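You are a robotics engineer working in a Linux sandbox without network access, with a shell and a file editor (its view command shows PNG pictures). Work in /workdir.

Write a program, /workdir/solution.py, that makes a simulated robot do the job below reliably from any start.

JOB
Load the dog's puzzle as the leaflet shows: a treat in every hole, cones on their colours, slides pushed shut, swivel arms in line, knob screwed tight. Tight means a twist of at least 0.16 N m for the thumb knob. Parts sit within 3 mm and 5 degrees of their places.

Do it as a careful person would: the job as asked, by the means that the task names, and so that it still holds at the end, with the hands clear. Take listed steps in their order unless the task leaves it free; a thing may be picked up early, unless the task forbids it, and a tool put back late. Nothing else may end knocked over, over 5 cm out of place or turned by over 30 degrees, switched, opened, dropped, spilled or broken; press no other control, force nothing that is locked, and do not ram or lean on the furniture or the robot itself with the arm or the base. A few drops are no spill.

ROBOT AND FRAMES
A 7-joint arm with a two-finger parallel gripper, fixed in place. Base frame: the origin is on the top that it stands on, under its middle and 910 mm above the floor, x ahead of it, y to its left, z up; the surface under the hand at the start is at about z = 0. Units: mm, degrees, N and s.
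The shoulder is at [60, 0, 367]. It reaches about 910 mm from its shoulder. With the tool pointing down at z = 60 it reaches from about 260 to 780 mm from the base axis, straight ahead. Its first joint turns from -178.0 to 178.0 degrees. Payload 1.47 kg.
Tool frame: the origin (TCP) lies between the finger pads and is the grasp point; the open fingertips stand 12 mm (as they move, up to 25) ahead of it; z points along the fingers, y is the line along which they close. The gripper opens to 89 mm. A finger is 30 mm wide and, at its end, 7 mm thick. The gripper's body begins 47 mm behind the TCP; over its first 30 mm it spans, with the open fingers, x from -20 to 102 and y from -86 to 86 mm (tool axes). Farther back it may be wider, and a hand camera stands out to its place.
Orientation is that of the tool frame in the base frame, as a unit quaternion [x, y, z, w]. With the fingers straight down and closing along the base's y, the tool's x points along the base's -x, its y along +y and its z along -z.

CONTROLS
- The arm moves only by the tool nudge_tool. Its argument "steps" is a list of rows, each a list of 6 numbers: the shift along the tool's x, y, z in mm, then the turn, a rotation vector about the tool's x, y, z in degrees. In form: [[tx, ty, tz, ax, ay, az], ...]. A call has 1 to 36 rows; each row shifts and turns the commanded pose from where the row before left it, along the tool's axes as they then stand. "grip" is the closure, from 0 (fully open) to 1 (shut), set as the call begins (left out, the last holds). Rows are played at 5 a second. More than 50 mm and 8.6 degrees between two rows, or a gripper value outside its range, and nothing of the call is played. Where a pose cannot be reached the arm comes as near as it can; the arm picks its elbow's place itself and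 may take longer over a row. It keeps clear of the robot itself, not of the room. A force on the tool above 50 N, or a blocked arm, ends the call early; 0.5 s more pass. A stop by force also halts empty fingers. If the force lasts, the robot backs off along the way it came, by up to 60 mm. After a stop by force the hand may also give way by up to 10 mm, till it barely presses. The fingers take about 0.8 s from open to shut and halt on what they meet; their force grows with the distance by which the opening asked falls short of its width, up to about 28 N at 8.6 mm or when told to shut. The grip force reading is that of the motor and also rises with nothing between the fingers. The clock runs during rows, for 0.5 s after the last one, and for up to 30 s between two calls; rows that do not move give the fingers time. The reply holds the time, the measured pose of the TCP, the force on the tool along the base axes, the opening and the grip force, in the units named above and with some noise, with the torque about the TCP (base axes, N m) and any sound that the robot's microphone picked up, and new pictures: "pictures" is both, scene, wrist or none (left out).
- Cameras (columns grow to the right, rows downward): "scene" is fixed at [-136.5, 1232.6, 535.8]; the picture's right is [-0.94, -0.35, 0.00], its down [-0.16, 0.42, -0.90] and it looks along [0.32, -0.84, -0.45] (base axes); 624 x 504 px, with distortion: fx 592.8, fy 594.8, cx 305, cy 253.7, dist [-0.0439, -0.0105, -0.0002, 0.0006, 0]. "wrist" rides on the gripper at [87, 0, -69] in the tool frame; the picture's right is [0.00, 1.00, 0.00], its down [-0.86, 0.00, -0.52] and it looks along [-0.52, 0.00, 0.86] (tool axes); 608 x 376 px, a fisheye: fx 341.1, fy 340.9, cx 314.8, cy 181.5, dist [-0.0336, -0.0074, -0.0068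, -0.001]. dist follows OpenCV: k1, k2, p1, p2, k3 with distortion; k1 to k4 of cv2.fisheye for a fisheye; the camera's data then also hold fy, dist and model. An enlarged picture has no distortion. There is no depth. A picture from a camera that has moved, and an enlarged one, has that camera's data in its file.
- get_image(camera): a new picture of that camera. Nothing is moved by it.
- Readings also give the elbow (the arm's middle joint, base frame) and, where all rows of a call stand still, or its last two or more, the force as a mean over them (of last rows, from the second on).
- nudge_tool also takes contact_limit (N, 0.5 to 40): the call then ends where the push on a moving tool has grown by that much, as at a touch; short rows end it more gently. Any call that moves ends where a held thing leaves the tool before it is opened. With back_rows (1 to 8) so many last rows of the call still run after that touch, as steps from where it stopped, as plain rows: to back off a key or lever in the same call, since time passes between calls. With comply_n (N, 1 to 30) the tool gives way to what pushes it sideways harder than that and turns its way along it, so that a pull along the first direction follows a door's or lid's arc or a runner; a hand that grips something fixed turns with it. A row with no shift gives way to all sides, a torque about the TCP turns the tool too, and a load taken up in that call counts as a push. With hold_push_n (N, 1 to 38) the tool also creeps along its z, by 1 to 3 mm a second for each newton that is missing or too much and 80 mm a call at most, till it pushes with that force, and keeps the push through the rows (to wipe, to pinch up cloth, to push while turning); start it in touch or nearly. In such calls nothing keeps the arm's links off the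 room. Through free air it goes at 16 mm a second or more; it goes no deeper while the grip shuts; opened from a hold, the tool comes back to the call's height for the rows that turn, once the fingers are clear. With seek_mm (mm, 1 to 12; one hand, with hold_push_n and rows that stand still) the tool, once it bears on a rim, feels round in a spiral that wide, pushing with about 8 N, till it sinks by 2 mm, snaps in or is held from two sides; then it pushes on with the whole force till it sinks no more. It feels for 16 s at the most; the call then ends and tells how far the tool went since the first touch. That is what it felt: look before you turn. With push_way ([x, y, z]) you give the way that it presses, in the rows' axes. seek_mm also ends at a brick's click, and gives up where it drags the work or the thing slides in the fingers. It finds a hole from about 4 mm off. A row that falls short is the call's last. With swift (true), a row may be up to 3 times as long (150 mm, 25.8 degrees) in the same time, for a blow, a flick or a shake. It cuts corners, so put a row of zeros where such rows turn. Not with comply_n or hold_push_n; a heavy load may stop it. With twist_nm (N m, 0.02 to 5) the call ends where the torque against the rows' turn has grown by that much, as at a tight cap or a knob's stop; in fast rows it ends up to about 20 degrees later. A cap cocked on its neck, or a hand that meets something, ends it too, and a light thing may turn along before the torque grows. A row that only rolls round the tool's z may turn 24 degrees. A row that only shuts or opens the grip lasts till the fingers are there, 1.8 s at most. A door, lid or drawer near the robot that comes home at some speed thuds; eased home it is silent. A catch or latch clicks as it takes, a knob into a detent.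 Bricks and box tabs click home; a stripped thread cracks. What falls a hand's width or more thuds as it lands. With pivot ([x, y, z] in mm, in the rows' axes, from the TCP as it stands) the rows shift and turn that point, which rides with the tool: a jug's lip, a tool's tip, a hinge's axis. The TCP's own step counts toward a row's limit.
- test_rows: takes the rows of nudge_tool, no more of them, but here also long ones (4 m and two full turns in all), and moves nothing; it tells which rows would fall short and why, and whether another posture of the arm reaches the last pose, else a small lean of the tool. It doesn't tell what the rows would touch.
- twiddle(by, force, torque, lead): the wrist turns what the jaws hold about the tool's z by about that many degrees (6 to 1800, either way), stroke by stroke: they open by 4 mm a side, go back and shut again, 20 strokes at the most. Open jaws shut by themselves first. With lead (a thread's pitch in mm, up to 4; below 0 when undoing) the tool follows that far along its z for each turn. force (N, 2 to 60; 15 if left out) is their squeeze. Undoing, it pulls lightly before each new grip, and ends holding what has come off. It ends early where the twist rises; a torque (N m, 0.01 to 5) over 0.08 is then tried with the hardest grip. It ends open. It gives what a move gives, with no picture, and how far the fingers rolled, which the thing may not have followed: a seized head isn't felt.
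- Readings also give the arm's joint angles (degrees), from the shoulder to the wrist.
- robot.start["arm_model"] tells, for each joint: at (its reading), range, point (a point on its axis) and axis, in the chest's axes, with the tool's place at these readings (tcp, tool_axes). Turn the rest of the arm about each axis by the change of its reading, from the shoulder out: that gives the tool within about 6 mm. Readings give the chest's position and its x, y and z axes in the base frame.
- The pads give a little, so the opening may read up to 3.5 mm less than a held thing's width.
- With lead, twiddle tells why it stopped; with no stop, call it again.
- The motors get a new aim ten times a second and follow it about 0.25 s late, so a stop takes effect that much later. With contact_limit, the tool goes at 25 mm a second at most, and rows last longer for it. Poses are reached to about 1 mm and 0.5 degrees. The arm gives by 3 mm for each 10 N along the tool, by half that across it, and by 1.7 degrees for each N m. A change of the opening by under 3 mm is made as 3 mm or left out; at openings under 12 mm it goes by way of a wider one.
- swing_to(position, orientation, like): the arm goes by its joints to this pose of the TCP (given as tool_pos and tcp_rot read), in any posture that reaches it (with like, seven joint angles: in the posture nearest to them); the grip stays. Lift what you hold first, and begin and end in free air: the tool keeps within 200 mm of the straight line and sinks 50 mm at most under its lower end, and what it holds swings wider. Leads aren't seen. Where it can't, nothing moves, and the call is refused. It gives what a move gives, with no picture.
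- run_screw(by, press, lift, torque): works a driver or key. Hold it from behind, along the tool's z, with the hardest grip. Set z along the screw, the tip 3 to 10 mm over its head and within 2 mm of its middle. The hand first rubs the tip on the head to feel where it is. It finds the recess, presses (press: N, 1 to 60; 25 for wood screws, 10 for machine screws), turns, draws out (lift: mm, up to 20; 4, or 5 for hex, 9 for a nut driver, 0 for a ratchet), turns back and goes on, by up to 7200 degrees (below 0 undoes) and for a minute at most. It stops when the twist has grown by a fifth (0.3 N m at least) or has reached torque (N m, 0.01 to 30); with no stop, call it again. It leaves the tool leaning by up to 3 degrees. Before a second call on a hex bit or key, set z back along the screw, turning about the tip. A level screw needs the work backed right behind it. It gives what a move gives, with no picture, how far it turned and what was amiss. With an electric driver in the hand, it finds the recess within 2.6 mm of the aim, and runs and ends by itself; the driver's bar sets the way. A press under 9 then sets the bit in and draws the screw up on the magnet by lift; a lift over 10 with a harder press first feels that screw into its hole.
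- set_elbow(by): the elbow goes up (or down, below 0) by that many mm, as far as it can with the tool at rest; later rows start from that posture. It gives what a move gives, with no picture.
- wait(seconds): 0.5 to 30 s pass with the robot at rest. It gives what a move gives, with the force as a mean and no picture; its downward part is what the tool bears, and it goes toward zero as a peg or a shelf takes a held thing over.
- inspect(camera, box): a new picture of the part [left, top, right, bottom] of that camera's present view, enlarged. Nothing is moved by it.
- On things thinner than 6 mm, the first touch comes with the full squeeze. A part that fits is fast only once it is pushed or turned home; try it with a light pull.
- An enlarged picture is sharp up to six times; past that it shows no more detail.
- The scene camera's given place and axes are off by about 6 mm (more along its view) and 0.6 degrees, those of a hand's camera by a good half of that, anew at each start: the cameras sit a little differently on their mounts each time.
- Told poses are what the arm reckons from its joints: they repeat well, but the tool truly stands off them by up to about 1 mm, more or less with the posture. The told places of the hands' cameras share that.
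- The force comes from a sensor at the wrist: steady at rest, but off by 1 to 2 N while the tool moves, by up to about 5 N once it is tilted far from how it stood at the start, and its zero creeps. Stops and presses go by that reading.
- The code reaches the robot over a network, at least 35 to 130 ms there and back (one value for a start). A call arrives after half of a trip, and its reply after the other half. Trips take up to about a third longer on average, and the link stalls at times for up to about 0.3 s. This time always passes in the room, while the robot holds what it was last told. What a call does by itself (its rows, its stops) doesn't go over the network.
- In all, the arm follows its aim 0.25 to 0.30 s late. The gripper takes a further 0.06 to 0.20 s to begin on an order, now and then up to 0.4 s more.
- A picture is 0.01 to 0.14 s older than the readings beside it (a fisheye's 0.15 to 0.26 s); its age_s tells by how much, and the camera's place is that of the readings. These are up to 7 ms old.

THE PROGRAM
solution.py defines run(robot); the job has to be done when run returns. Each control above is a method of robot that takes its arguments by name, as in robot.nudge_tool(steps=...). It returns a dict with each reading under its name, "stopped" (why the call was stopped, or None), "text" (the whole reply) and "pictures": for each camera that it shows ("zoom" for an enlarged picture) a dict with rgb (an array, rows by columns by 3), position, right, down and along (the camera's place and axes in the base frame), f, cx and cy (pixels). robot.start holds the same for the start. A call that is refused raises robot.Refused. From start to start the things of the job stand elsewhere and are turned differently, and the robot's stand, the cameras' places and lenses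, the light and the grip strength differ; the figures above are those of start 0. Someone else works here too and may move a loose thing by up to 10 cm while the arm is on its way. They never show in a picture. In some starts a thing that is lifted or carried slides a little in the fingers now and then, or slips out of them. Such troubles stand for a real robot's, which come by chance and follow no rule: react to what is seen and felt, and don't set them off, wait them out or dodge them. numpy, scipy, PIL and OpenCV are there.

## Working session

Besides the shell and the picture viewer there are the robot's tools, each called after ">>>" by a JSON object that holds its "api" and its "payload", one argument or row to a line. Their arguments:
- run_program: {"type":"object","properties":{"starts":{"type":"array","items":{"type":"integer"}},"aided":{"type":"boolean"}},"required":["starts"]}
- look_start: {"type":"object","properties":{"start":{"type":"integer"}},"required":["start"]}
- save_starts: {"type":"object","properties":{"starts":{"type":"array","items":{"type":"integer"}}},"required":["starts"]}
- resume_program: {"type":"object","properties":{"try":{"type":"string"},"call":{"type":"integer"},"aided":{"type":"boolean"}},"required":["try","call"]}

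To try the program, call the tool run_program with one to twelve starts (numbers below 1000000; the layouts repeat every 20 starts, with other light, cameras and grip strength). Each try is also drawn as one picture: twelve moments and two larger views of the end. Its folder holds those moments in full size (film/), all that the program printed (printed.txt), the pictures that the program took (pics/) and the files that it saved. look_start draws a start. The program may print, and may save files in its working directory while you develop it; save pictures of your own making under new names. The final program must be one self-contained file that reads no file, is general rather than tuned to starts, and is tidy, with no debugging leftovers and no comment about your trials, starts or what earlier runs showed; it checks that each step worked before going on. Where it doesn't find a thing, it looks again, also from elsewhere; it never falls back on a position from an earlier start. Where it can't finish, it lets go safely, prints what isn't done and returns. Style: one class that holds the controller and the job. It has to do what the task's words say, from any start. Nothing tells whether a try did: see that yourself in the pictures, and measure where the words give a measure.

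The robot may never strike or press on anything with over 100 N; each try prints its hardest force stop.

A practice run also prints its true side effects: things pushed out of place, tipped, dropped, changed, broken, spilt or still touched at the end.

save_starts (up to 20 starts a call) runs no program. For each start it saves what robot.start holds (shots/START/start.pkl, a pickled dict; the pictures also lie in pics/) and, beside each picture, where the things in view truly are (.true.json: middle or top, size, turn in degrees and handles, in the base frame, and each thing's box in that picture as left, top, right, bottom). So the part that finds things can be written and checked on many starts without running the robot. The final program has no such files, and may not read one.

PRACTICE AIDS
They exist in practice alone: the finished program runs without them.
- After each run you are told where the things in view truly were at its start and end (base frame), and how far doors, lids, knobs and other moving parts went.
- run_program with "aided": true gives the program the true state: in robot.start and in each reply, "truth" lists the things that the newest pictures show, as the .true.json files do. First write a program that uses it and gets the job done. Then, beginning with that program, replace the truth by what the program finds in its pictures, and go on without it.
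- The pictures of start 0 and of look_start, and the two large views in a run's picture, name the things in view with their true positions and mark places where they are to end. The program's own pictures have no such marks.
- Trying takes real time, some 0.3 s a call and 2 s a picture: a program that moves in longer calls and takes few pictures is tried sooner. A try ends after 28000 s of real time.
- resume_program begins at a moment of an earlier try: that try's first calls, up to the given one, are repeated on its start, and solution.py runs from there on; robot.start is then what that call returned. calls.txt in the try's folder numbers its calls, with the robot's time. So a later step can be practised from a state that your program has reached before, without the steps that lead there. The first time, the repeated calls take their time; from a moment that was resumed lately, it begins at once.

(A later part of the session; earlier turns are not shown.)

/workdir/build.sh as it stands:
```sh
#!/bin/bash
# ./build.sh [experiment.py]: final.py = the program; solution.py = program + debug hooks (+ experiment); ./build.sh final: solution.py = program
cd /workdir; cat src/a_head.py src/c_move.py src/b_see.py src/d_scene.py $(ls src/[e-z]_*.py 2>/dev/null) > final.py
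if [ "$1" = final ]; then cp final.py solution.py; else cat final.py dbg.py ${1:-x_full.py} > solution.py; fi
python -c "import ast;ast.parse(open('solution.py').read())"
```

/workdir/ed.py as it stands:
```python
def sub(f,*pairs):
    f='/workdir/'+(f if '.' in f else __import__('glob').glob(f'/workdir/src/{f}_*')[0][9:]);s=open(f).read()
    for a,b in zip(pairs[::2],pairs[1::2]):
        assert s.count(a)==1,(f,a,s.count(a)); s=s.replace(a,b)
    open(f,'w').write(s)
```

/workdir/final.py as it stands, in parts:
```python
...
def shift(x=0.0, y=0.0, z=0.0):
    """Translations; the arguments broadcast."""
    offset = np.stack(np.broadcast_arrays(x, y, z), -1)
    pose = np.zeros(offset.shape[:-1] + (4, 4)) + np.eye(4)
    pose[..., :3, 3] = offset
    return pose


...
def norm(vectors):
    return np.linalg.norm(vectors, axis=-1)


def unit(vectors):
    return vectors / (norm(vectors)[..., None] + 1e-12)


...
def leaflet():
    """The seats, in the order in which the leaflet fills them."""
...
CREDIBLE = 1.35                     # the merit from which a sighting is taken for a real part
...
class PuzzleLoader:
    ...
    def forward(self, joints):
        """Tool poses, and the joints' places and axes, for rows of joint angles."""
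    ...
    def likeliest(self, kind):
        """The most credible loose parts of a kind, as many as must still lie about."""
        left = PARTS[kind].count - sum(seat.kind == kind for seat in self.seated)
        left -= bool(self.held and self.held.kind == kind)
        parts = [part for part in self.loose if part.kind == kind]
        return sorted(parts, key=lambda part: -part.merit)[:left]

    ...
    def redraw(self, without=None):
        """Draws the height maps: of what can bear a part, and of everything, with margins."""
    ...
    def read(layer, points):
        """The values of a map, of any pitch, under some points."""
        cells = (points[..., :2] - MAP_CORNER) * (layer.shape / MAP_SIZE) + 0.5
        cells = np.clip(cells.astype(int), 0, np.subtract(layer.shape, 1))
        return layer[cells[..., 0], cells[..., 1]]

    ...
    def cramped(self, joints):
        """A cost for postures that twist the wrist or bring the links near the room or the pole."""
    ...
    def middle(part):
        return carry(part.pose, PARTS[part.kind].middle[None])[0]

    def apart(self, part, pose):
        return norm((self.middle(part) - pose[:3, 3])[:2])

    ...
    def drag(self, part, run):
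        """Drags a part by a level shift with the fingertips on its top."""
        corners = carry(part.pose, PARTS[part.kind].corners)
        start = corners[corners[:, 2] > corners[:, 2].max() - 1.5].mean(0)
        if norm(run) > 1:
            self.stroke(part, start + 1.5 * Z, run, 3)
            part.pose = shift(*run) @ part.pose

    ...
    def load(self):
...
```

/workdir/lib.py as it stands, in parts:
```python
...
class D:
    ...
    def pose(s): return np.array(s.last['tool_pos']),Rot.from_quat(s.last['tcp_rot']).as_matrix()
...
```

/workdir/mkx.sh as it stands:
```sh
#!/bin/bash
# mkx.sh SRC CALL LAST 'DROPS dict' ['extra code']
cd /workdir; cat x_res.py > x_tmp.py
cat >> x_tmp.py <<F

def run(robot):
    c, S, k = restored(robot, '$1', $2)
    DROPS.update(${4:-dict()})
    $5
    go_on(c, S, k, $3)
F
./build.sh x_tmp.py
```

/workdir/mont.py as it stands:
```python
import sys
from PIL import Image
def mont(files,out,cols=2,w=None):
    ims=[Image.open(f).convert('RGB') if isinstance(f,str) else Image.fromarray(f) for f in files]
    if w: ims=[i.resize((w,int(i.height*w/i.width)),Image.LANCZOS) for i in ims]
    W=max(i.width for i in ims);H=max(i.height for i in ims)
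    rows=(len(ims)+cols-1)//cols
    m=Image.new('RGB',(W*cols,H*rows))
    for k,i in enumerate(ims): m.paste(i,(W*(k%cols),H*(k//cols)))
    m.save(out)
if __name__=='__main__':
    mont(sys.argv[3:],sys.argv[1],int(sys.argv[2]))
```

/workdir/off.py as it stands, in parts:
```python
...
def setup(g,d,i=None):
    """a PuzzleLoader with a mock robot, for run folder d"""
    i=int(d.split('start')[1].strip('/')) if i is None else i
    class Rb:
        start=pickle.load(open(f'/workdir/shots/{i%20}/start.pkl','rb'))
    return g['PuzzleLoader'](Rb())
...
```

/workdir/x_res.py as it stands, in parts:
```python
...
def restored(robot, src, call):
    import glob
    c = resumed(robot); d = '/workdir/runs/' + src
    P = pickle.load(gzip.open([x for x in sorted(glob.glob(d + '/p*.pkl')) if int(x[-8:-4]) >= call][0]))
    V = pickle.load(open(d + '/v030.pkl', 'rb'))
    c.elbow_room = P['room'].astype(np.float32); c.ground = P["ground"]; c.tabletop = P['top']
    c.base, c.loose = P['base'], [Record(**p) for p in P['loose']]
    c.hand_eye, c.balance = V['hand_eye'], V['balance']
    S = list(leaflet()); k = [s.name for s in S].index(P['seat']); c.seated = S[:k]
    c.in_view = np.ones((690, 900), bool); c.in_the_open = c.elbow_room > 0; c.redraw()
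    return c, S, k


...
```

View /workdir/runs/031_start33/film.png

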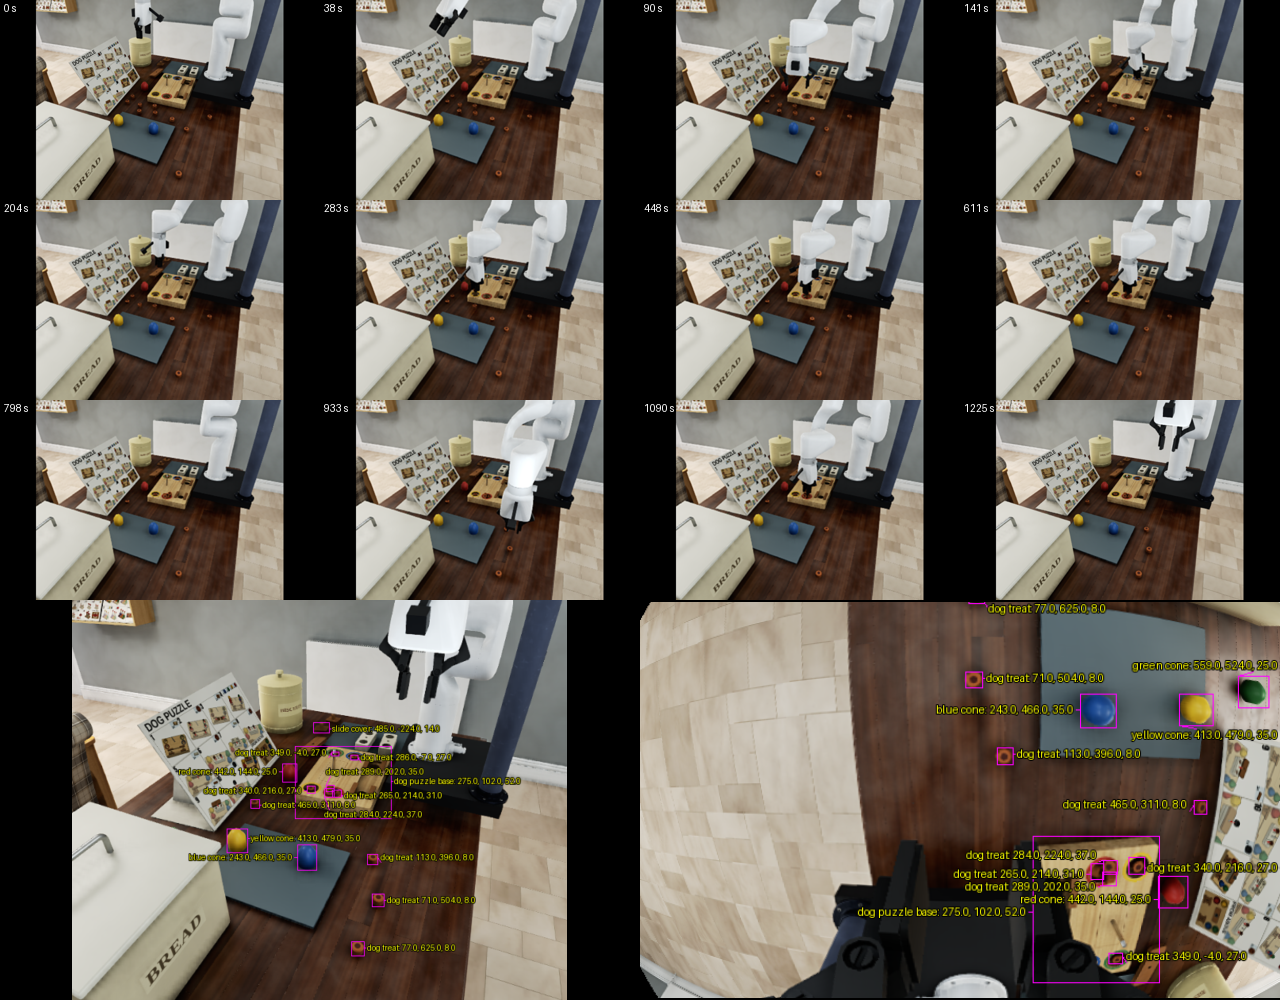

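```bash
cd /workdir && cut -c1-210 runs/031_start33/log.txt | head -75
```

```text
>fill treat under the red cone @380.9 #0
  >study {kind=treat pose=<[266.  213.5  22.3] y1.5 t19.9> merit=2.00 misfit=1.94} @380.9 #0
    measure {kind=treat pose=<[266.  213.5  22.3] y1.5 t19.9> merit=2.00 misfit=1.94} [v2,v4] -> 0.88 (0.2)
  <study -> {kind=treat pose=<[266.4 213.7  21.6] y2.4 t19.7> merit=2.00 misfit=1.94} (3.5)
  plan {kind=treat pose=<[266.4 213.7  21.6] y2.4 t19.7> merit=2.00 misfit=1.94} treat under the red cone 0 -> None (0.4)
  >drag {kind=treat pose=<[266.4 213.7  21.6] y2.4 t19.7> merit=2.00 misfit=1.94} [0. 0. 0.] @388.2 #8
  <drag -> None (0.0)
  >study {kind=treat pose=<[266.4 213.7  21.6] y2.4 t19.7> merit=2.00 misfit=1.94} @388.2 #8
    measure {kind=treat pose=<[266.4 213.7  21.6] y2.4 t19.7> merit=2.00 misfit=1.94} [v6,v8] -> 0.87 (0.2)
  <study -> {kind=treat pose=<[266.5 213.5  21.7] y2.3 t19.7> merit=2.00 misfit=1.94} (3.4)
  plan {kind=treat pose=<[266.5 213.5  21.7] y2.3 t19.7> merit=2.00 misfit=1.94} treat under the red cone 1 -> None (0.4)
  >drag {kind=treat pose=<[266.5 213.5  21.7] y2.3 t19.7> merit=2.00 misfit=1.94} [0. 0. 0.] @398.0 #16
  <drag -> None (0.0)
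  >study {kind=treat pose=<[266.5 213.5  21.7] y2.3 t19.7> merit=2.00 misfit=1.94} @398.0 #16
    measure {kind=treat pose=<[266.5 213.5  21.7] y2.3 t19.7> merit=2.00 misfit=1.94} [v10,v12] -> 0.87 (0.2)
  <study -> {kind=treat pose=<[266.4 213.6  21.9] y2.4 t19.7> merit=2.00 misfit=1.94} (3.4)
  plan {kind=treat pose=<[266.4 213.6  21.9] y2.4 t19.7> merit=2.00 misfit=1.94} treat under the red cone 2 -> None (0.4)
  >drag {kind=treat pose=<[266.4 213.6  21.9] y2.4 t19.7> merit=2.00 misfit=1.94} [0. 0. 0.] @406.0 #24
  <drag -> None (0.0)
  >study {kind=treat pose=<[409.7 310.7  -0. ] y0.0 t1.5> merit=1.97} @406.0 #24
    measure {kind=treat pose=<[409.7 310.7  -0. ] y0.0 t1.5> merit=1.97} [v14,v16] -> 0.89 (0.1)
  <study -> {kind=treat pose=<[409.7 311.3   0.3] y-3.6 t0.0> merit=2.00} (2.7)
  plan {kind=treat pose=<[409.7 311.3   0.3] y-3.6 t0.0> merit=2.00} treat under the red cone 3 -> {cost=22.07 hold=<[ 0.   0.  31.1] y0.0 t0.0> direct=True} (1.1)
  >pick {kind=treat pose=<[409.7 311.3   0.3] y-3.6 t0.0> merit=2.00} {cost=22.07 hold=<[ 0.   0.  31.1] y0.0 t0.0> direct=True} @418.7 #34
    . #35 nudge_tool g=0.66 [390.5, 342.5, 153.4] F[0.0, 0.3, 0.9] w29.5 0.1N   
    fit pick [v17] 0.95 d[ 0.1 -0.7 -0.2  0.   0.  -0. ]
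    lower <[409.8 310.6  31.2] y71.4 t0.0> -> True (0.0)
    . #44 nudge_tool g=0.78 [409.6, 310.9, 31.5] F[-0.4, 0.3, 0.8] w21.2 2.4N   
  <pick -> True (0.1)
  >place treat under the red cone @436.7 #47
    best_put {cost=arr(24,)} -> <[274.4 212.3  29.7] y-12.5 t0.0> (0.0)
    >line_up treat under the red cone <[274.4 212.3  29.7] y-12.5 t0.0> @436.7 #47
      fit see_base [v18] 0.97 d[-0.7  0.  -0.   0.   0.   0. ]
      see_base  -> True (0.1)
      fit see_base [v19] 0.97 d[ 0.1 -0.2 -0.3  0.   0.  -0. ]
      see_base  -> True (0.1)
      fit see_held [v20] 0.96 d[-2.2  0.2 -1.5 -0.   0.3  0. ]
      see_held  -> True (0.1)
      best_put {cost=arr(24,)} -> <[273.8 212.1  28. ] y-12.6 t0.0> (0.0)
    <line_up -> <[273.8 212.1  28. ] y-12.6 t0.0> (0.3)
    lower <[275.7 212.2  60.6] y-12.6 t0.3> 0 -> True (0.0)
    . #61 nudge_tool g=0.67 [276.1, 212.4, 60.1] F[-0.2, 0.1, 0.7] w28.8 0.0N   
  <place -> None (0.4)
  >check treat under the red cone @457.5 #63
    fit see_base [v21] 0.99 d[-0. -0.  0.  0.  0.  0.]
    see_base  -> True (0.1)
    fit see_seat [v22] 0.44 n31 first 0.35 
    fit see_base [v23] 0.94 d[ 0.4 -0.1  0.1  0.  -0.   0. ]
    see_base  -> True (0.1)
    fit see_seat [v24] 0.64 n31 first 0.35 
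    fit see_base [v25] 0.87 d[ 0.6  0.9 -0.4  0.1 -0.  -0. ]
    see_base  -> True (0.1)
    fit see_seat [v26] 0.87 n15 first 0.43 [-4.7  1.4  2.7 23.3 30.7 56.1]
  <check -> {kind=treat pose=<[270.1 214.3  20.7] y-34.1 t37.0> merit=2.00 misfit=3.70} (1.3)
  plan {kind=treat pose=<[270.1 214.3  20.7] y-34.1 t37.0> merit=2.00 misfit=3.70} treat under the red cone 0 -> None (0.4)
  >coax {kind=treat pose=<[270.1 214.3  20.7] y-34.1 t37.0> merit=2.00 misfit=3.70} treat under the red cone @466.6 #74
    best_stroke arr(1464, 4, 4) <[304.6 209.4  36.4] y0.0 t0.0> <[272.9 213.9  36.4] y0.0 t0.0> 0 -> <[ 0.   0.  24.6] y45.0 t0.0> (2.4)
    . #75 nudge_tool g=1.00 [239.1, 224.8, 171.2] F[0.2, 0.2, 0.6] w0.0 22.8N   
    lower <[304.6 209.4  61. ] y45.0 t0.0> -> True (0.0)
    . #84 nudge_tool g=-1.00 [302.2, 210.4, 61.3] F[0.8, -0.3, 1.8] w0.0 22.7N stopped in row 4: the force on the tool changed by as much as was asked; the commanded pose now lies on the ro  
  <coax -> None (2.5)
  >check treat under the red cone @484.1 #85
    fit see_base [v27] 0.95 d[-0.7 -0.8  0.6  0.   0.   0. ]
    see_base  -> True (0.1)
    fit see_seat [v28] 0.47 n31 first 0.23 
    fit see_base [v29] 0.96 d[ 0.4  0.3 -0.3  0.1 -0.   0. ]
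    see_base  -> True (0.1)
    fit see_seat [v30] 0.48 n31 first 0.31 
    fit see_base [v31] 0.95 d[-0.1 -0.2 -0.1  0.   0.  -0. ]
    see_base  -> True (0.1)
    fit see_seat [v32] 0.47 n31 first 0.32 
  <check -> {kind=treat pose=<[274.8 212.9  18. ] y-87.6 t0.1> merit=2.00 misfit=inf} (1.4)
  >look_round 0 @492.9 #96
    . #97 nudge_tool g=0.00 [288.3, 137.7, 155.0] F[-0.5, 0.1, -0.2] w88.9 0.1N   
    leg curved tight False/12 cost 146 2s -> True <[-90.4 413.5 420. ] y110.0 t12.0>
```

```bash
cd /workdir && sed -i "s/    c.in_view = np.ones((690, 900), bool); c.in_the_open = c.elbow_room > 0; c.redraw()/    c.in_view = np.ones((690, 900), bool); c.in_the_open = c.elbow_room > 0; c.redraw(); c.strays.add(S[k].kind)/" x_res.py && ./mkx.sh 028_start33 213 3 && grep -c "strays.add(S" solution.py
```

```text
1
```

>>> {"api": "resume_program", "payload": {
  "try": "028_start33",
  "call": 213
}}

```text
start 33: the program ran to its end; ended at 476 s after 106 calls; force stops 0; side effects: none; picture: runs/032_start33/film.png
truly, at the start (base frame, mm): dog puzzle base middle [275.0, 102.0, 52.0], turned -87.0 degrees; dog treat middle [32.0, 267.0, 8.0], turned -144.0 degrees; dog treat middle [389.0, 310.0, 8.0], turned 40.0 degrees; dog treat middle [465.0, 254.0, 8.0], turned -175.0 degrees; dog treat middle [368.0, 359.0, 8.0], turned 58.0 degrees; dog treat middle [465.0, 311.0, 8.0], turned -78.0 degrees; dog treat middle [77.0, 625.0, 8.0], turned -86.0 degrees; dog treat middle [288.0, 342.0, 8.0], turned -35.0 degrees; dog treat middle [313.0, 289.0, 8.0], turned -78.0 degrees; dog treat middle [194.0, 354.0, 8.0], turned 40.0 degrees; dog treat middle [113.0, 396.0, 8.0], turned -45.0 degrees; red cone middle [442.0, 144.0, 25.0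], turned -176.0 degrees; yellow cone middle [413.0, 479.0, 35.0], turned 26.0 degrees; green cone middle [559.0, 524.0, 25.0], turned 142.0 degrees; blue cone middle [243.0, 466.0, 35.0], turned 105.0 degrees; slide cover middle [485.0, -224.0, 14.0], turned 8.0 degrees
truly, at the end (base frame, mm): dog puzzle base middle [275.0, 102.0, 52.0], turned -87.0 degrees; dog treat middle [32.0, 267.0, 8.0], turned -144.0 degrees; dog treat middle [340.0, 216.0, 27.0], turned 50.0 degrees; dog treat middle [269.0, 213.0, 30.0], turned -173.0 degrees; dog treat middle [349.0, -4.0, 27.0], turned 66.0 degrees; dog treat middle [465.0, 311.0, 8.0], turned -78.0 degrees; dog treat middle [77.0, 625.0, 8.0], turned -86.0 degrees; dog treat middle [286.0, -7.0, 27.0], turned -51.0 degrees; dog treat middle [410.0, 311.0, 8.0], turned -70.0 degrees; dog treat middle [194.0, 354.0, 8.0], turned 40.0 degrees; dog treat middle [113.0, 396.0, 8.0], turned -45.0 degrees; red cone middle [442.0, 144.0, 25.0], turned -176.0 degrees; yellow cone middle [413.0, 479.0, 35.0], turned 26.0 degrees; green cone middle [559.0, 524.0, 25.0], turned 142.0 degrees; blue cone middle [243.0, 466.0, 35.0], turned 105.0 degrees; slide cover middle [485.0, -224.0, 14.0], turned 8.0 degrees
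treat under the red cone 1.94 471;
```

```bash
cd /workdir && cut -c1-190 runs/032_start33/log.txt | grep -v "see_base" | head -50; cat show.py | head -30
```

```text
>fill treat under the red cone @380.9 #0
  >check treat under the red cone @380.9 #0
    fit see_seat [v2] 0.90 n9 first 0.49 [-8.   0.8  3.3  9.4 17.9 57.9]
    fit see_seat [v4] 0.94 n9 first 0.46 [-8.2  0.8  3.6  9.6 18.1 57.9]
    fit see_seat [v6] 0.98 n9 first 0.32 [-8.4  0.8  3.5 10.2 17.7 58.1]
  <check -> {kind=treat pose=<[266.4 213.9  21.3] y-30.7 t19.4> merit=2.00 misfit=1.94} (0.8)
  plan {kind=treat pose=<[266.4 213.9  21.3] y-30.7 t19.4> merit=2.00 misfit=1.94} treat under the red cone 0 -> None (0.4)
  >coax {kind=treat pose=<[266.4 213.9  21.3] y-30.7 t19.4> merit=2.00 misfit=1.94} treat under the red cone @390.2 #11
    >drag {kind=treat pose=<[266.4 213.9  21.3] y-30.7 t19.4> merit=2.00 misfit=1.94} [ 6.1 -2.5 -0. ] @390.2 #11
      best_stroke arr(1464, 4, 4) <[263.5 213.9  40.1] y0.0 t0.0> <[269.6 211.5  40.1] y0.0 t0.0> 0 -> None (0.1)
      . #12 nudge_tool g=1.00 [266.7, 214.5, 178.3] F[0.1, 0.1, 0.8] w0.0 22.5N   
    <drag -> None (0.1)
  <coax -> None (0.1)
  >check treat under the red cone @394.1 #13
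    fit see_seat [v8] 0.97 n9 first 0.28 [-8.4  0.8  3.3 10.2 17.7 58.1]
    fit see_seat [v10] 0.94 n9 first 0.44 [-8.2  0.7  3.7  9.5 18.2 57.9]
    fit see_seat [v12] 0.96 n9 first 0.36 [-7.9  0.8  3.2  9.1 18.  57.6]
  <check -> {kind=treat pose=<[266.7 213.8  21.2] y-30.9 t19.4> merit=2.00 misfit=1.94} (0.8)
  plan {kind=treat pose=<[266.7 213.8  21.2] y-30.9 t19.4> merit=2.00 misfit=1.94} treat under the red cone 0 -> None (0.4)
  >coax {kind=treat pose=<[266.7 213.8  21.2] y-30.9 t19.4> merit=2.00 misfit=1.94} treat under the red cone @402.0 #23
    >drag {kind=treat pose=<[266.7 213.8  21.2] y-30.9 t19.4> merit=2.00 misfit=1.94} [ 7.2 -1.2 -0. ] @402.0 #23
      best_stroke arr(1464, 4, 4) <[264.  213.6  40. ] y0.0 t0.0> <[271.2 212.4  40. ] y0.0 t0.0> 0 -> None (0.1)
      . #24 nudge_tool g=1.00 [231.9, 212.9, 174.7] F[0.1, 0.0, 0.4] w0.0 22.8N   
    <drag -> None (0.1)
  <coax -> None (0.1)
  >check treat under the red cone @404.9 #25
    fit see_seat [v14] 0.96 n9 first 0.36 [-7.8  0.7  3.2  9.1 18.  57.6]
    fit see_seat [v16] 0.98 n9 first 0.29 [-8.2  0.8  3.   9.7 18.  58.1]
    fit see_seat [v18] 0.94 n9 first 0.46 [-8.2  0.7  3.7  9.5 18.2 57.9]
  <check -> {kind=treat pose=<[266.8 213.8  21.1] y-30.9 t19.4> merit=2.00 misfit=1.94} (0.8)
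  plan {kind=treat pose=<[266.8 213.8  21.1] y-30.9 t19.4> merit=2.00 misfit=1.94} treat under the red cone 0 -> None (0.4)
  >coax {kind=treat pose=<[266.8 213.8  21.1] y-30.9 t19.4> merit=2.00 misfit=1.94} treat under the red cone @412.8 #35
    >drag {kind=treat pose=<[266.8 213.8  21.1] y-30.9 t19.4> merit=2.00 misfit=1.94} [ 7.1 -2.2 -0. ] @412.8 #35
      best_stroke arr(1464, 4, 4) <[264.  213.6  40. ] y0.0 t0.0> <[271.1 211.4  40. ] y0.0 t0.0> 0 -> None (0.1)
      . #36 nudge_tool g=1.00 [262.5, 249.5, 173.7] F[0.1, 0.1, 1.0] w0.0 23.0N   
    <drag -> None (0.1)
  <coax -> None (0.1)
  >check treat under the red cone @415.5 #37
    fit see_seat [v20] 0.94 n9 first 0.5 [-8.2  0.7  3.7  9.4 18.2 57.9]
    fit see_seat [v22] 0.96 n9 first 0.43 [-7.9  0.7  3.2  9.1 18.  57.6]
    fit see_seat [v24] 0.98 n9 first 0.27 [-8.2  0.8  2.9  9.7 18.  58.2]
  <check -> {kind=treat pose=<[266.8 213.9  21.2] y-31.0 t19.4> merit=2.00 misfit=1.94} (0.9)
  plan {kind=treat pose=<[266.8 213.9  21.2] y-31.0 t19.4> merit=2.00 misfit=1.94} treat under the red cone 0 -> None (0.4)
  >coax {kind=treat pose=<[266.8 213.9  21.2] y-31.0 t19.4> merit=2.00 misfit=1.94} treat under the red cone @422.6 #47
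    >drag {kind=treat pose=<[266.8 213.9  21.2] y-31.0 t19.4> merit=2.00 misfit=1.94} [ 6.9 -1.7 -0. ] @422.6 #47
      best_stroke arr(1464, 4, 4) <[264.1 213.7  40.1] y0.0 t0.0> <[270.9 211.9  40.1] y0.0 t0.0> 0 -> None (0.1)
      . #48 nudge_tool g=1.00 [328.4, 164.5, 157.1] F[-1.1, 0.3, 0.3] w0.0 22.4N   
    <drag -> None (0.1)
  <coax -> None (0.1)
  >check treat under the red cone @425.4 #49
"""show.py RUN n[:h|:b|:l|:s<seat idx>] ... : views with overlays (h held refit, b base, l loose parts)"""
from off import *
import sys
exec(open('final.py').read());G=globals()
d=sorted(glob.glob(f'runs/{sys.argv[1]}*'),key=len)[0];c=setup(G,d);ims=[]
for a in sys.argv[2:]:
    n,_,what=a.partition(':');v=view(G,c,d,int(n));im=(255*(v.rgb/255.)**.7).astype(np.uint8)
    if im.shape[0]<im.shape[1]: im=np.vstack([im,np.zeros((im.shape[1]-im.shape[0],)+im.shape[1:],np.uint8)])
    if 'h' in what:
        m=PARTS[c.held.kind];v.hand=v.hand[:9];p0=v.tool@c.held.offset;draw(c,v,m,p0,im=im,col=(255,0,0))
        p,s=c.fit(m,p0,[v],(4,3,2,1.2,.8,.5),slack=(4,1,4,1,8,1),axes=v.tool[:3,:3]);draw(c,v,m,p,im=im);print(n,round(s,2),gap(c.held.offset,np.linalg.inv(v.tool)@p))
    if 'b' in what: draw(c,v,BASE,c.base,im=im)
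    if 'l' in what:
        for p in v.s['loose']:
            if (p['pose'][:3,3]-c.eye(v)[:3,3])@c.eye(v)[:3,2]>0: draw(c,v,PARTS[p['kind']],p['pose'],im=im)
    if what[:1]=='s': s=list(leaflet())[int(what[1:])];draw(c,v,PARTS[s.kind],c.base@s.pose,im=im)
    cv2.putText(im,n,(5,25),0,.8,(255,255,0),2);ims.append(im)
cols=min(len(ims),3 if len(ims)<7 else 4);sheet('a',ims,cols,min(608,1500//cols))
```

```bash
cd /workdir && cat > t41.py <<'EOF'
from off import *
import gzip,sys
exec(open('final.py').read());G=globals()
d='runs/032_start33';c=setup(G,'runs/028_start33')
P=pickle.load(gzip.open(d+'/p0011.pkl'))
c.elbow_room=P['room'].astype(np.float32);c.ground=P['ground'];c.tabletop=P['top'];c.base=P['base'];c.loose=[Record(**p) for p in P['loose']]
S=list(leaflet());c.seated=S[:3];part=c.loose[P['i']]
for p in c.loose:
    if norm((p.pose-part.pose)[:2,3])<90: print(p.kind,p.pose[:3,3].round(),round(p.merit,2),any(p is q for q in c.likeliest(p.kind)))
c.redraw(part)
st=np.array([263.5,213.9,40.1])
for m in (0,2,6): print(m,[c.read(c.heights[m],st+[x,0,0]) for x in range(-20,21,5)])
EOF
python t41.py
```

```text
slide [274. 212.  23.] 1.02 True
treat [266. 214.  21.] 2.0 True
0 [np.float32(33.98142), np.float32(33.977123), np.float32(29.609774), np.float32(29.658682), np.float32(29.70759), np.float32(50.96296), np.float32(51.011868), np.float32(51.060776), np.float32(29.903225)]
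2 [np.float32(33.98359), np.float32(33.979294), np.float32(29.664888), np.float32(29.713797), np.float32(48.50868), np.float32(50.995407), np.float32(51.066982), np.float32(51.07366), np.float32(48.687897)]
6 [np.float32(33.988132), np.float32(33.984695), np.float32(33.979546), np.float32(29.804462), np.float32(50.97274), np.float32(51.070084), np.float32(51.09943), np.float32(51.09943), np.float32(51.060776)]
```

```bash
cd /workdir && python show.py 032_start33 2:s3 4:s3 6:s3
```

```text
(no output)
```

```bash
cd /workdir && cat > e14.py <<'EOF'
from ed import sub
sub('f', '''                    self.loose = [other for other in self.loose
                                  if other.kind != part.kind or self.apart(other, part.pose) > 32]
''', '''                    self.supersede(part)
''')
sub('d', '''    def resting(self, model, point, yaw, lean):''', '''    def supersede(self, part):
        """Strikes off the sightings that a close look has shown to be of this part."""
        self.loose = [other for other in self.loose
                      if other is part or self.apart(other, shift(*self.middle(part))) > 20
                      or (other.kind != part.kind and other.merit > CREDIBLE)]

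    def resting(self, model, point, yaw, lean):''',
'''                part.merit = 2.0
                return part''', '''                part.merit = 2.0
                self.supersede(part)
                return part''')
EOF
python e14.py && ./mkx.sh 028_start33 213 3 && echo ok
```

```text
ok
```

>>> {"api": "resume_program", "payload": {
  "try": "028_start33",
  "call": 213
}}

```text
start 33: the program ran to its end; ended at 468 s after 74 calls; force stops 0; side effects: none; picture: runs/033_start33/film.png
truly, at the start (base frame, mm): dog puzzle base middle [275.0, 102.0, 52.0], turned -87.0 degrees; dog treat middle [32.0, 267.0, 8.0], turned -144.0 degrees; dog treat middle [389.0, 310.0, 8.0], turned 40.0 degrees; dog treat middle [465.0, 254.0, 8.0], turned -175.0 degrees; dog treat middle [368.0, 359.0, 8.0], turned 58.0 degrees; dog treat middle [465.0, 311.0, 8.0], turned -78.0 degrees; dog treat middle [77.0, 625.0, 8.0], turned -86.0 degrees; dog treat middle [288.0, 342.0, 8.0], turned -35.0 degrees; dog treat middle [313.0, 289.0, 8.0], turned -78.0 degrees; dog treat middle [194.0, 354.0, 8.0], turned 40.0 degrees; dog treat middle [113.0, 396.0, 8.0], turned -45.0 degrees; red cone middle [442.0, 144.0, 25.0], turned -176.0 degrees; yellow cone middle [413.0, 479.0, 35.0], turned 26.0 degrees; green cone middle [559.0, 524.0, 25.0], turned 142.0 degrees; blue cone middle [243.0, 466.0, 35.0], turned 105.0 degrees; slide cover middle [485.0, -224.0, 14.0], turned 8.0 degrees
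truly, at the end (base frame, mm): dog puzzle base middle [275.0, 102.0, 52.0], turned -87.0 degrees; dog treat middle [32.0, 267.0, 8.0], turned -144.0 degrees; dog treat middle [340.0, 216.0, 27.0], turned 50.0 degrees; dog treat middle [272.0, 213.0, 27.0], turned -171.0 degrees; dog treat middle [349.0, -4.0, 27.0], turned 66.0 degrees; dog treat middle [465.0, 311.0, 8.0], turned -78.0 degrees; dog treat middle [77.0, 625.0, 8.0], turned -86.0 degrees; dog treat middle [286.0, -7.0, 27.0], turned -51.0 degrees; dog treat middle [410.0, 311.0, 8.0], turned -70.0 degrees; dog treat middle [194.0, 354.0, 8.0], turned 40.0 degrees; dog treat middle [113.0, 396.0, 8.0], turned -45.0 degrees; red cone middle [442.0, 144.0, 25.0], turned -176.0 degrees; yellow cone middle [413.0, 479.0, 35.0], turned 26.0 degrees; green cone middle [559.0, 524.0, 25.0], turned 142.0 degrees; blue cone middle [243.0, 466.0, 35.0], turned 105.0 degrees; slide cover middle [485.0, -224.0, 14.0], turned 8.0 degrees
treat under the red cone 0.53 463;
```

```bash
cd /workdir && cut -c1-190 runs/033_start33/log.txt | grep -v "see_base" | grep -v "^ *fit see_seat" | head -50
```

```text
>fill treat under the red cone @380.9 #0
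  >check treat under the red cone @380.9 #0
  <check -> {kind=treat pose=<[266.4 213.9  21.3] y-30.7 t19.4> merit=2.00 misfit=1.94} (0.8)
  plan {kind=treat pose=<[266.4 213.9  21.3] y-30.7 t19.4> merit=2.00 misfit=1.94} treat under the red cone 0 -> None (0.4)
  >coax {kind=treat pose=<[266.4 213.9  21.3] y-30.7 t19.4> merit=2.00 misfit=1.94} treat under the red cone @390.9 #11
    >drag {kind=treat pose=<[266.4 213.9  21.3] y-30.7 t19.4> merit=2.00 misfit=1.94} [ 6.2 -2.5 -0. ] @390.9 #11
      best_stroke arr(1464, 4, 4) <[263.5 213.9  40.1] y0.0 t0.0> <[269.7 211.5  40.1] y0.0 t0.0> 0 -> <[ 0.   0.  24.6] y45.0 t0.0> (1.1)
      . #12 nudge_tool g=1.00 [267.0, 214.3, 178.7] F[-0.1, 0.3, 0.5] w0.0 22.8N   
      lower <[263.5 213.9  64.7] y45.0 t0.0> -> True (0.0)
    <drag -> None (1.1)
  <coax -> None (1.1)
  >check treat under the red cone @405.1 #19
  <check -> {kind=treat pose=<[266.9 212.5  21.7] y-30.1 t18.5> merit=2.00 misfit=1.85} (0.8)
  plan {kind=treat pose=<[266.9 212.5  21.7] y-30.1 t18.5> merit=2.00 misfit=1.85} treat under the red cone 0 -> None (0.4)
  >coax {kind=treat pose=<[266.9 212.5  21.7] y-30.1 t18.5> merit=2.00 misfit=1.85} treat under the red cone @414.0 #30
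    >drag {kind=treat pose=<[266.9 212.5  21.7] y-30.1 t18.5> merit=2.00 misfit=1.85} [ 6.3 -0.5 -0. ] @414.0 #30
      best_stroke arr(1464, 4, 4) <[264.1 212.5  40.5] y0.0 t0.0> <[270.4 211.9  40.5] y0.0 t0.0> 0 -> <[ 0.   0.  24.6] y45.0 t0.0> (1.1)
      . #31 nudge_tool g=1.00 [187.3, 281.3, 133.6] F[1.4, 0.6, 1.4] w0.0 22.4N   
      lower <[264.1 212.5  65.1] y45.0 t0.0> -> True (0.0)
    <drag -> None (1.2)
  <coax -> None (1.2)
  >check treat under the red cone @433.3 #42
  <check -> {kind=treat pose=<[270.8 213.2  21.4] y-89.2 t10.4> merit=2.00 misfit=1.04} (0.8)
  plan {kind=treat pose=<[270.8 213.2  21.4] y-89.2 t10.4> merit=2.00 misfit=1.04} treat under the red cone 0 -> None (0.4)
  >coax {kind=treat pose=<[270.8 213.2  21.4] y-89.2 t10.4> merit=2.00 misfit=1.04} treat under the red cone @442.5 #53
    >drag {kind=treat pose=<[270.8 213.2  21.4] y-89.2 t10.4> merit=2.00 misfit=1.04} [ 3.  -2.1 -0. ] @442.5 #53
      best_stroke arr(1464, 4, 4) <[267.6 213.3  39.7] y0.0 t0.0> <[270.6 211.2  39.7] y0.0 t0.0> 0 -> <[ 0.   0.  24.6] y45.0 t0.0> (1.1)
      . #54 nudge_tool g=1.00 [189.9, 282.0, 133.9] F[1.5, 0.5, 1.5] w0.0 22.8N   
      lower <[267.6 213.3  64.3] y45.0 t0.0> -> True (0.0)
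    <drag -> None (1.2)
  <coax -> None (1.2)
  >check treat under the red cone @462.3 #66
  <check -> {kind=treat pose=<[271.4 212.5  18.6] y-87.3 t0.0> merit=2.00 misfit=0.53} (0.1)
<fill -> 0.53 (7.2)
```

```bash
cd /workdir && python - <<'EOF'
from ed import sub
sub('f', "self.drag(part, inward + 2 * unit(inward))", "self.drag(part, inward + 6 * unit(inward))")
EOF
./mkx.sh 028_start37 1205 17 && grep -n "NOPLAN\|-> None" runs/028_start37/log.txt | cut -c1-200 | tail -12; sed -n 40,60p x_res.py
```

```text
1022:  plan {kind=treat pose=<[318.   18.1  44.5] y45.7 t90.0> merit=2.00} right treat in the upper arm 7 -> None (0.4)
1024:    best_stroke arr(1464, 4, 4) <[345.   45.8  52.9] y0.0 t0.0> <[319.8  20.   52.9] y0.0 t0.0> -> None (0.2)
1026:  <nudge -> None (0.4)
1041:  plan {kind=treat pose=<[317.6  17.1  43.5] y-135.0 t90.4> merit=2.00} right treat in the upper arm 8 -> None (0.4)
1043:    best_stroke arr(1464, 4, 4) <[344.8  44.4  51.9] y0.0 t0.0> <[319.4  18.9  51.9] y0.0 t0.0> -> None (0.1)
1045:  <nudge -> None (0.4)
1060:  plan {kind=treat pose=<[318.   18.2  44.6] y45.7 t89.9> merit=2.00} right treat in the upper arm 9 -> None (0.4)
1062:    best_stroke arr(1464, 4, 4) <[345.   45.9  53. ] y0.0 t0.0> <[319.8  20.1  53. ] y0.0 t0.0> -> None (0.1)
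1064:  <nudge -> None (0.3)
1079:  plan {kind=treat pose=<[317.5  17.4  43.3] y-134.9 t90.3> merit=2.00} right treat in the upper arm 10 -> None (0.4)
1081:    best_stroke arr(1464, 4, 4) <[344.8  44.8  51.7] y0.0 t0.0> <[319.4  19.3  51.7] y0.0 t0.0> -> None (0.2)
1083:  <nudge -> None (0.4)
            m = c.fill(seat); print(seat.name, round(m, 2), round(c.state['t']), end='; ')
            if m == np.inf and seat.rim == POST_TOP: break
            c.seated.append(seat); c.redraw()
        c.withdraw()
    except Exception: log(traceback.format_exc()); print('CRASH', traceback.format_exc()[-400:])
```

>>> {"api": "resume_program", "payload": {
  "try": "028_start37",
  "call": 1205
}}

```text
start 37: the program ran to its end; ended at 2272 s after 136 calls; force stops 0; side effects: none; picture: runs/034_start37/film.png
truly, at the start (base frame, mm): dog puzzle base middle [261.0, 110.0, 52.0], turned -77.0 degrees; dog treat middle [261.0, 319.0, 8.0], turned -37.0 degrees; dog treat middle [189.0, 590.0, 18.0], turned -92.0 degrees; dog treat middle [208.0, 334.0, 8.0], turned 94.0 degrees; dog treat middle [239.0, 721.0, 8.0], turned 158.0 degrees; dog treat middle [-12.0, 459.0, 8.0], turned 45.0 degrees; dog treat middle [361.0, 314.0, 8.0], turned -164.0 degrees; dog treat middle [152.0, 393.0, 11.0], turned 84.0 degrees; dog treat middle [31.0, 293.0, 8.0], turned 4.0 degrees; dog treat middle [540.0, 546.0, 8.0], turned -115.0 degrees; dog treat middle [171.0, 688.0, 8.0], turned 1.0 degrees; red cone middle [442.0, 437.0, 35.0], turned -169.0 degrees; yellow cone middle [317.0, 411.0, 35.0], turned -108.0 degrees; green cone middle [451.0, 154.0, 25.0], turned 131.0 degrees; blue cone middle [404.0, 591.0, 35.0], turned 60.0 degrees; slide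 cover middle [231.0, -366.0, 14.0], turned -123.0 degrees
truly, at the end (base frame, mm): dog puzzle base middle [261.0, 110.0, 52.0], turned -77.0 degrees; dog treat middle [319.0, 26.0, 44.0], turned 137.0 degrees; red cone middle [242.0, 219.0, 49.0], turned -140.0 degrees; yellow cone middle [305.0, 233.0, 49.0], turned -115.0 degrees; green cone middle [354.0, 18.0, 49.0], turned -7.0 degrees; blue cone middle [290.0, 4.0, 49.0], turned 57.0 degrees; slide cover middle [214.0, 16.0, 40.0], turned -77.0 degrees; slide cover middle [179.0, 175.0, 40.0], turned -77.0 degrees; swivel arm middle [301.0, 119.0, 46.0], turned -77.0 degrees; swivel arm middle [300.0, 120.0, 69.0], turned 102.0 degrees; swivel cover middle [464.0, -107.0, 6.0], turned -105.0 degrees; thumb knob middle [469.0, 4.0, 12.0], turned -87.0 degrees
right treat in the upper arm inf 2264;
```

```bash
cd /workdir && cut -c1-190 runs/034_start37/log.txt | grep -v "see_base" | grep -v "^ *fit see_seat" | head -42; python show.py 034_start37 7:l 8 9:l 10
```

```text
>fill right treat in the upper arm @2085.4 #0
  >check right treat in the upper arm @2085.4 #0
  <check -> {kind=treat pose=<[308.3  84.7  61.4] y-77.0 t0.0> merit=2.00 misfit=inf} (1.8)
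  >study {kind=treat pose=<[316.7  18.5  43.6] y45.8 t89.7> merit=2.00} @2095.9 #12
    measure {kind=treat pose=<[316.7  18.5  43.6] y45.8 t89.7> merit=2.00} [v8,v10] -> 0.86 (0.2)
  <study -> {kind=treat pose=<[316.8  18.3  43.2] y45.9 t89.7> merit=2.00} (2.7)
  plan {kind=treat pose=<[316.8  18.3  43.2] y45.9 t89.7> merit=2.00} right treat in the upper arm 0 -> None (0.4)
  >drag {kind=treat pose=<[316.8  18.3  43.2] y45.9 t89.7> merit=2.00} [-86.6  50.    0. ] @2104.1 #20
    best_stroke arr(1464, 4, 4) <[322.4  24.   55.3] y0.0 t0.0> <[235.8  74.   55.3] y0.0 t0.0> 0 -> <[-5.5 -2.8 29.1] y-10.9 t30.0> (4.5)
    . #21 nudge_tool g=1.00 [322.3, 25.6, 193.3] F[0.8, 0.1, 0.3] w0.0 22.3N   
    lower <[316.9  21.2  84.3] y-10.9 t30.0> -> True (0.0)
  <drag -> None (4.6)
  >check right treat in the upper arm @2133.8 #31
  <check -> {kind=treat pose=<[308.2  84.5  61.6] y-77.0 t0.0> merit=2.00 misfit=inf} (1.8)
  >study {kind=treat pose=<[230.2  68.3  43.2] y45.9 t89.7> merit=2.00} @2147.7 #44
  <study -> None (1.2)
  >look_round 20 @2150.8 #47
    . #48 nudge_tool g=0.00 [288.3, -18.5, 147.9] F[0.6, -0.5, 0.5] w88.7 0.0N   
    leg curved tight False/12 cost 2972 3s -> True <[-222.7  337.   420. ] y130.0 t12.0>
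    leg curved tight False/12 cost 5014 3s -> True <[-124.6  507.4  420. ] y110.0 t40.0>
  <look_round -> True (5.6)
  >study {kind=treat pose=<[320.3  26.8  32. ] y1.2 t2.3> merit=1.01} @2202.2 #86
  <study -> None (1.6)
  >look_round 10 @2217.8 #94
    . #95 nudge_tool g=0.00 [348.5, 51.2, 185.0] F[0.8, -0.3, 0.2] w88.7 0.1N   
    leg curved tight False/12 cost 1041 3s -> True <[-159.9  381.   420. ] y120.0 t12.0>
    leg curved tight False/11 cost 711 3s -> True <[136.5 433.3 420. ] y80.0 t12.0>
  <look_round -> True (5.1)
<fill -> inf (25.1)
```

View /workdir/pics/a.png

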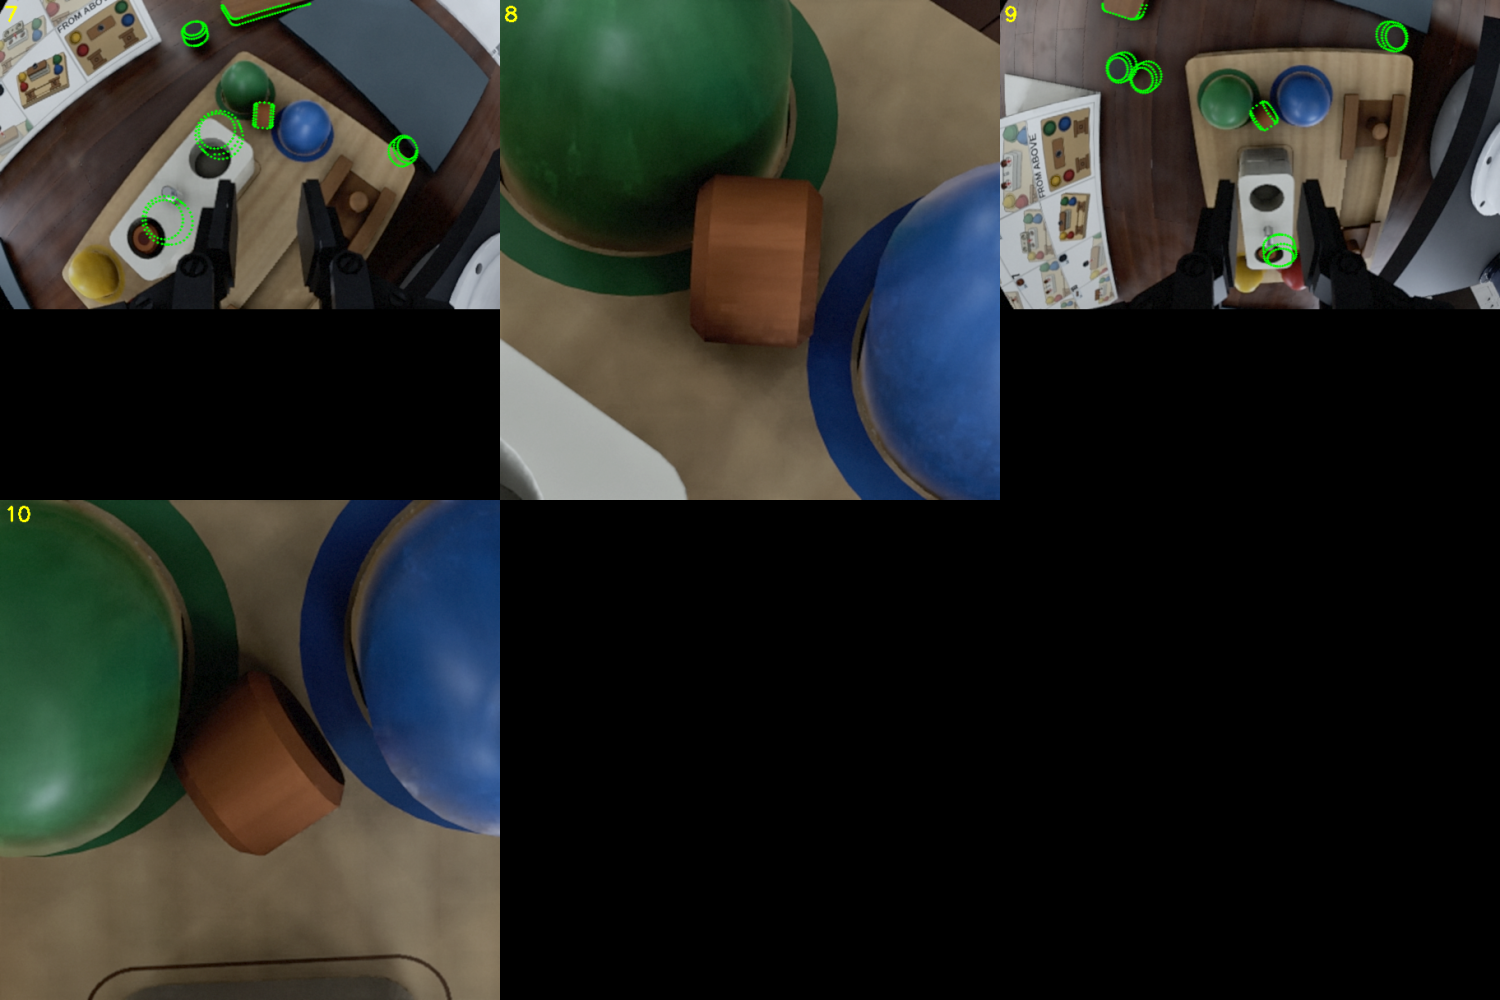

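```bash
cd /workdir && cat > t42.py <<'EOF'
from off import *
exec(open('final.py').read());G=globals()
d='runs/034_start37';c=setup(G,'runs/028_start37')
for n in range(17,45):
    try: s=pickle.load(open(f'{d}/v{n:03d}.pkl','rb'))
    except Exception: break
    st=s['state']
    if st['tool_pos'][2]>400 and st['tool_pos'][1]>300:
        j=np.array(st['joint angles']);pl=c.forward(j[None])[1][0]
        print(n,s['call'],st['tool_pos'],j.round(),'elbow',pl[3].round(),'wrist',pl[5].round(),round(float(c.cramped(j[None])[0])))
EOF
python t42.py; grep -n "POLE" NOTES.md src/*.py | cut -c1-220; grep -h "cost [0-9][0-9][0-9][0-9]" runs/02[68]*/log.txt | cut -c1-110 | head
```

```text
22 65 [343.5, 336.3, 419.9] [ 50. -17.  -0. 123.  -0.  62.   0.] elbow [ 36. -28. 662.] wrist [262. 240. 645.] 0
23 68 [62.1, 439.7, 420.0] [ 87. -17.   2. 123.   1.  62.  -1.] elbow [ 56. -36. 662.] wrist [ 60. 314. 645.] 0
24 71 [-222.0, 338.1, 420.2] [126. -17.   4. 122.   1.  63.  -1.] elbow [ 79. -31. 662.] wrist [-143.  241.  646.] 663
25 74 [-124.5, 507.2, 420.4] [108. -13.   2. 132.   1.  20.  -1.] elbow [ 62. -13. 664.] wrist [-52. 303. 561.] 113
26 77 [243.8, 507.8, 419.7] [ 68. -12.   2. 132.   1.  20.  -1.] elbow [ 54. -10. 664.] wrist [169. 305. 560.] 0
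33 100 [-159.0, 381.6, 419.4] [116. -17.   4. 123.   1.  63.  -1.] elbow [ 73. -34. 662.] wrist [-98. 272. 645.] 472
34 103 [135.8, 433.4, 420.0] [ 78. -17.   2. 123.   1.  63.  -0.] elbow [ 51. -35. 662.] wrist [114. 310. 645.] 0
42 128 [330.2, 467.2, 420.3] [ 58. -13.   2. 133.   1.  20.  -0.] elbow [ 51. -10. 664.] wrist [220. 280. 560.] 0
43 131 [-33.1, 532.6, 420.5] [ 97. -12.   3. 132.   2.  20.  -1.] elbow [ 59. -12. 664.] wrist [  3. 319. 560.] 0
44 134 [-16.4, 433.9, 419.9] [100. -17.  -0. 123.   0.  62.  -0.] elbow [ 67. -36. 662.] wrist [  6. 310. 645.] 0
src/a_head.py:241:POLE, POLE_CLEARANCE, REACH = (-110, 170), 125, 910
src/a_head.py:245:         solid([(45, 100), (45, 900)], at=POLE)]
src/c_move.py:315:        pole = norm(np.concatenate([upper, fore], 1)[..., :2] - POLE).min(1)
src/c_move.py:316:        return (5 * np.maximum(POLE_CLEARANCE - pole, 0) + self.crowding(links, 70)
    leg curved tight False/22 cost 1342 3s -> True <[ 233.6 -117.5  112.7] y-65.9 t18.1>
      leg straight tight True/9 cost 1002 11s -> True <[390.4 285.6 233.8] y121.7 t20.0>
```

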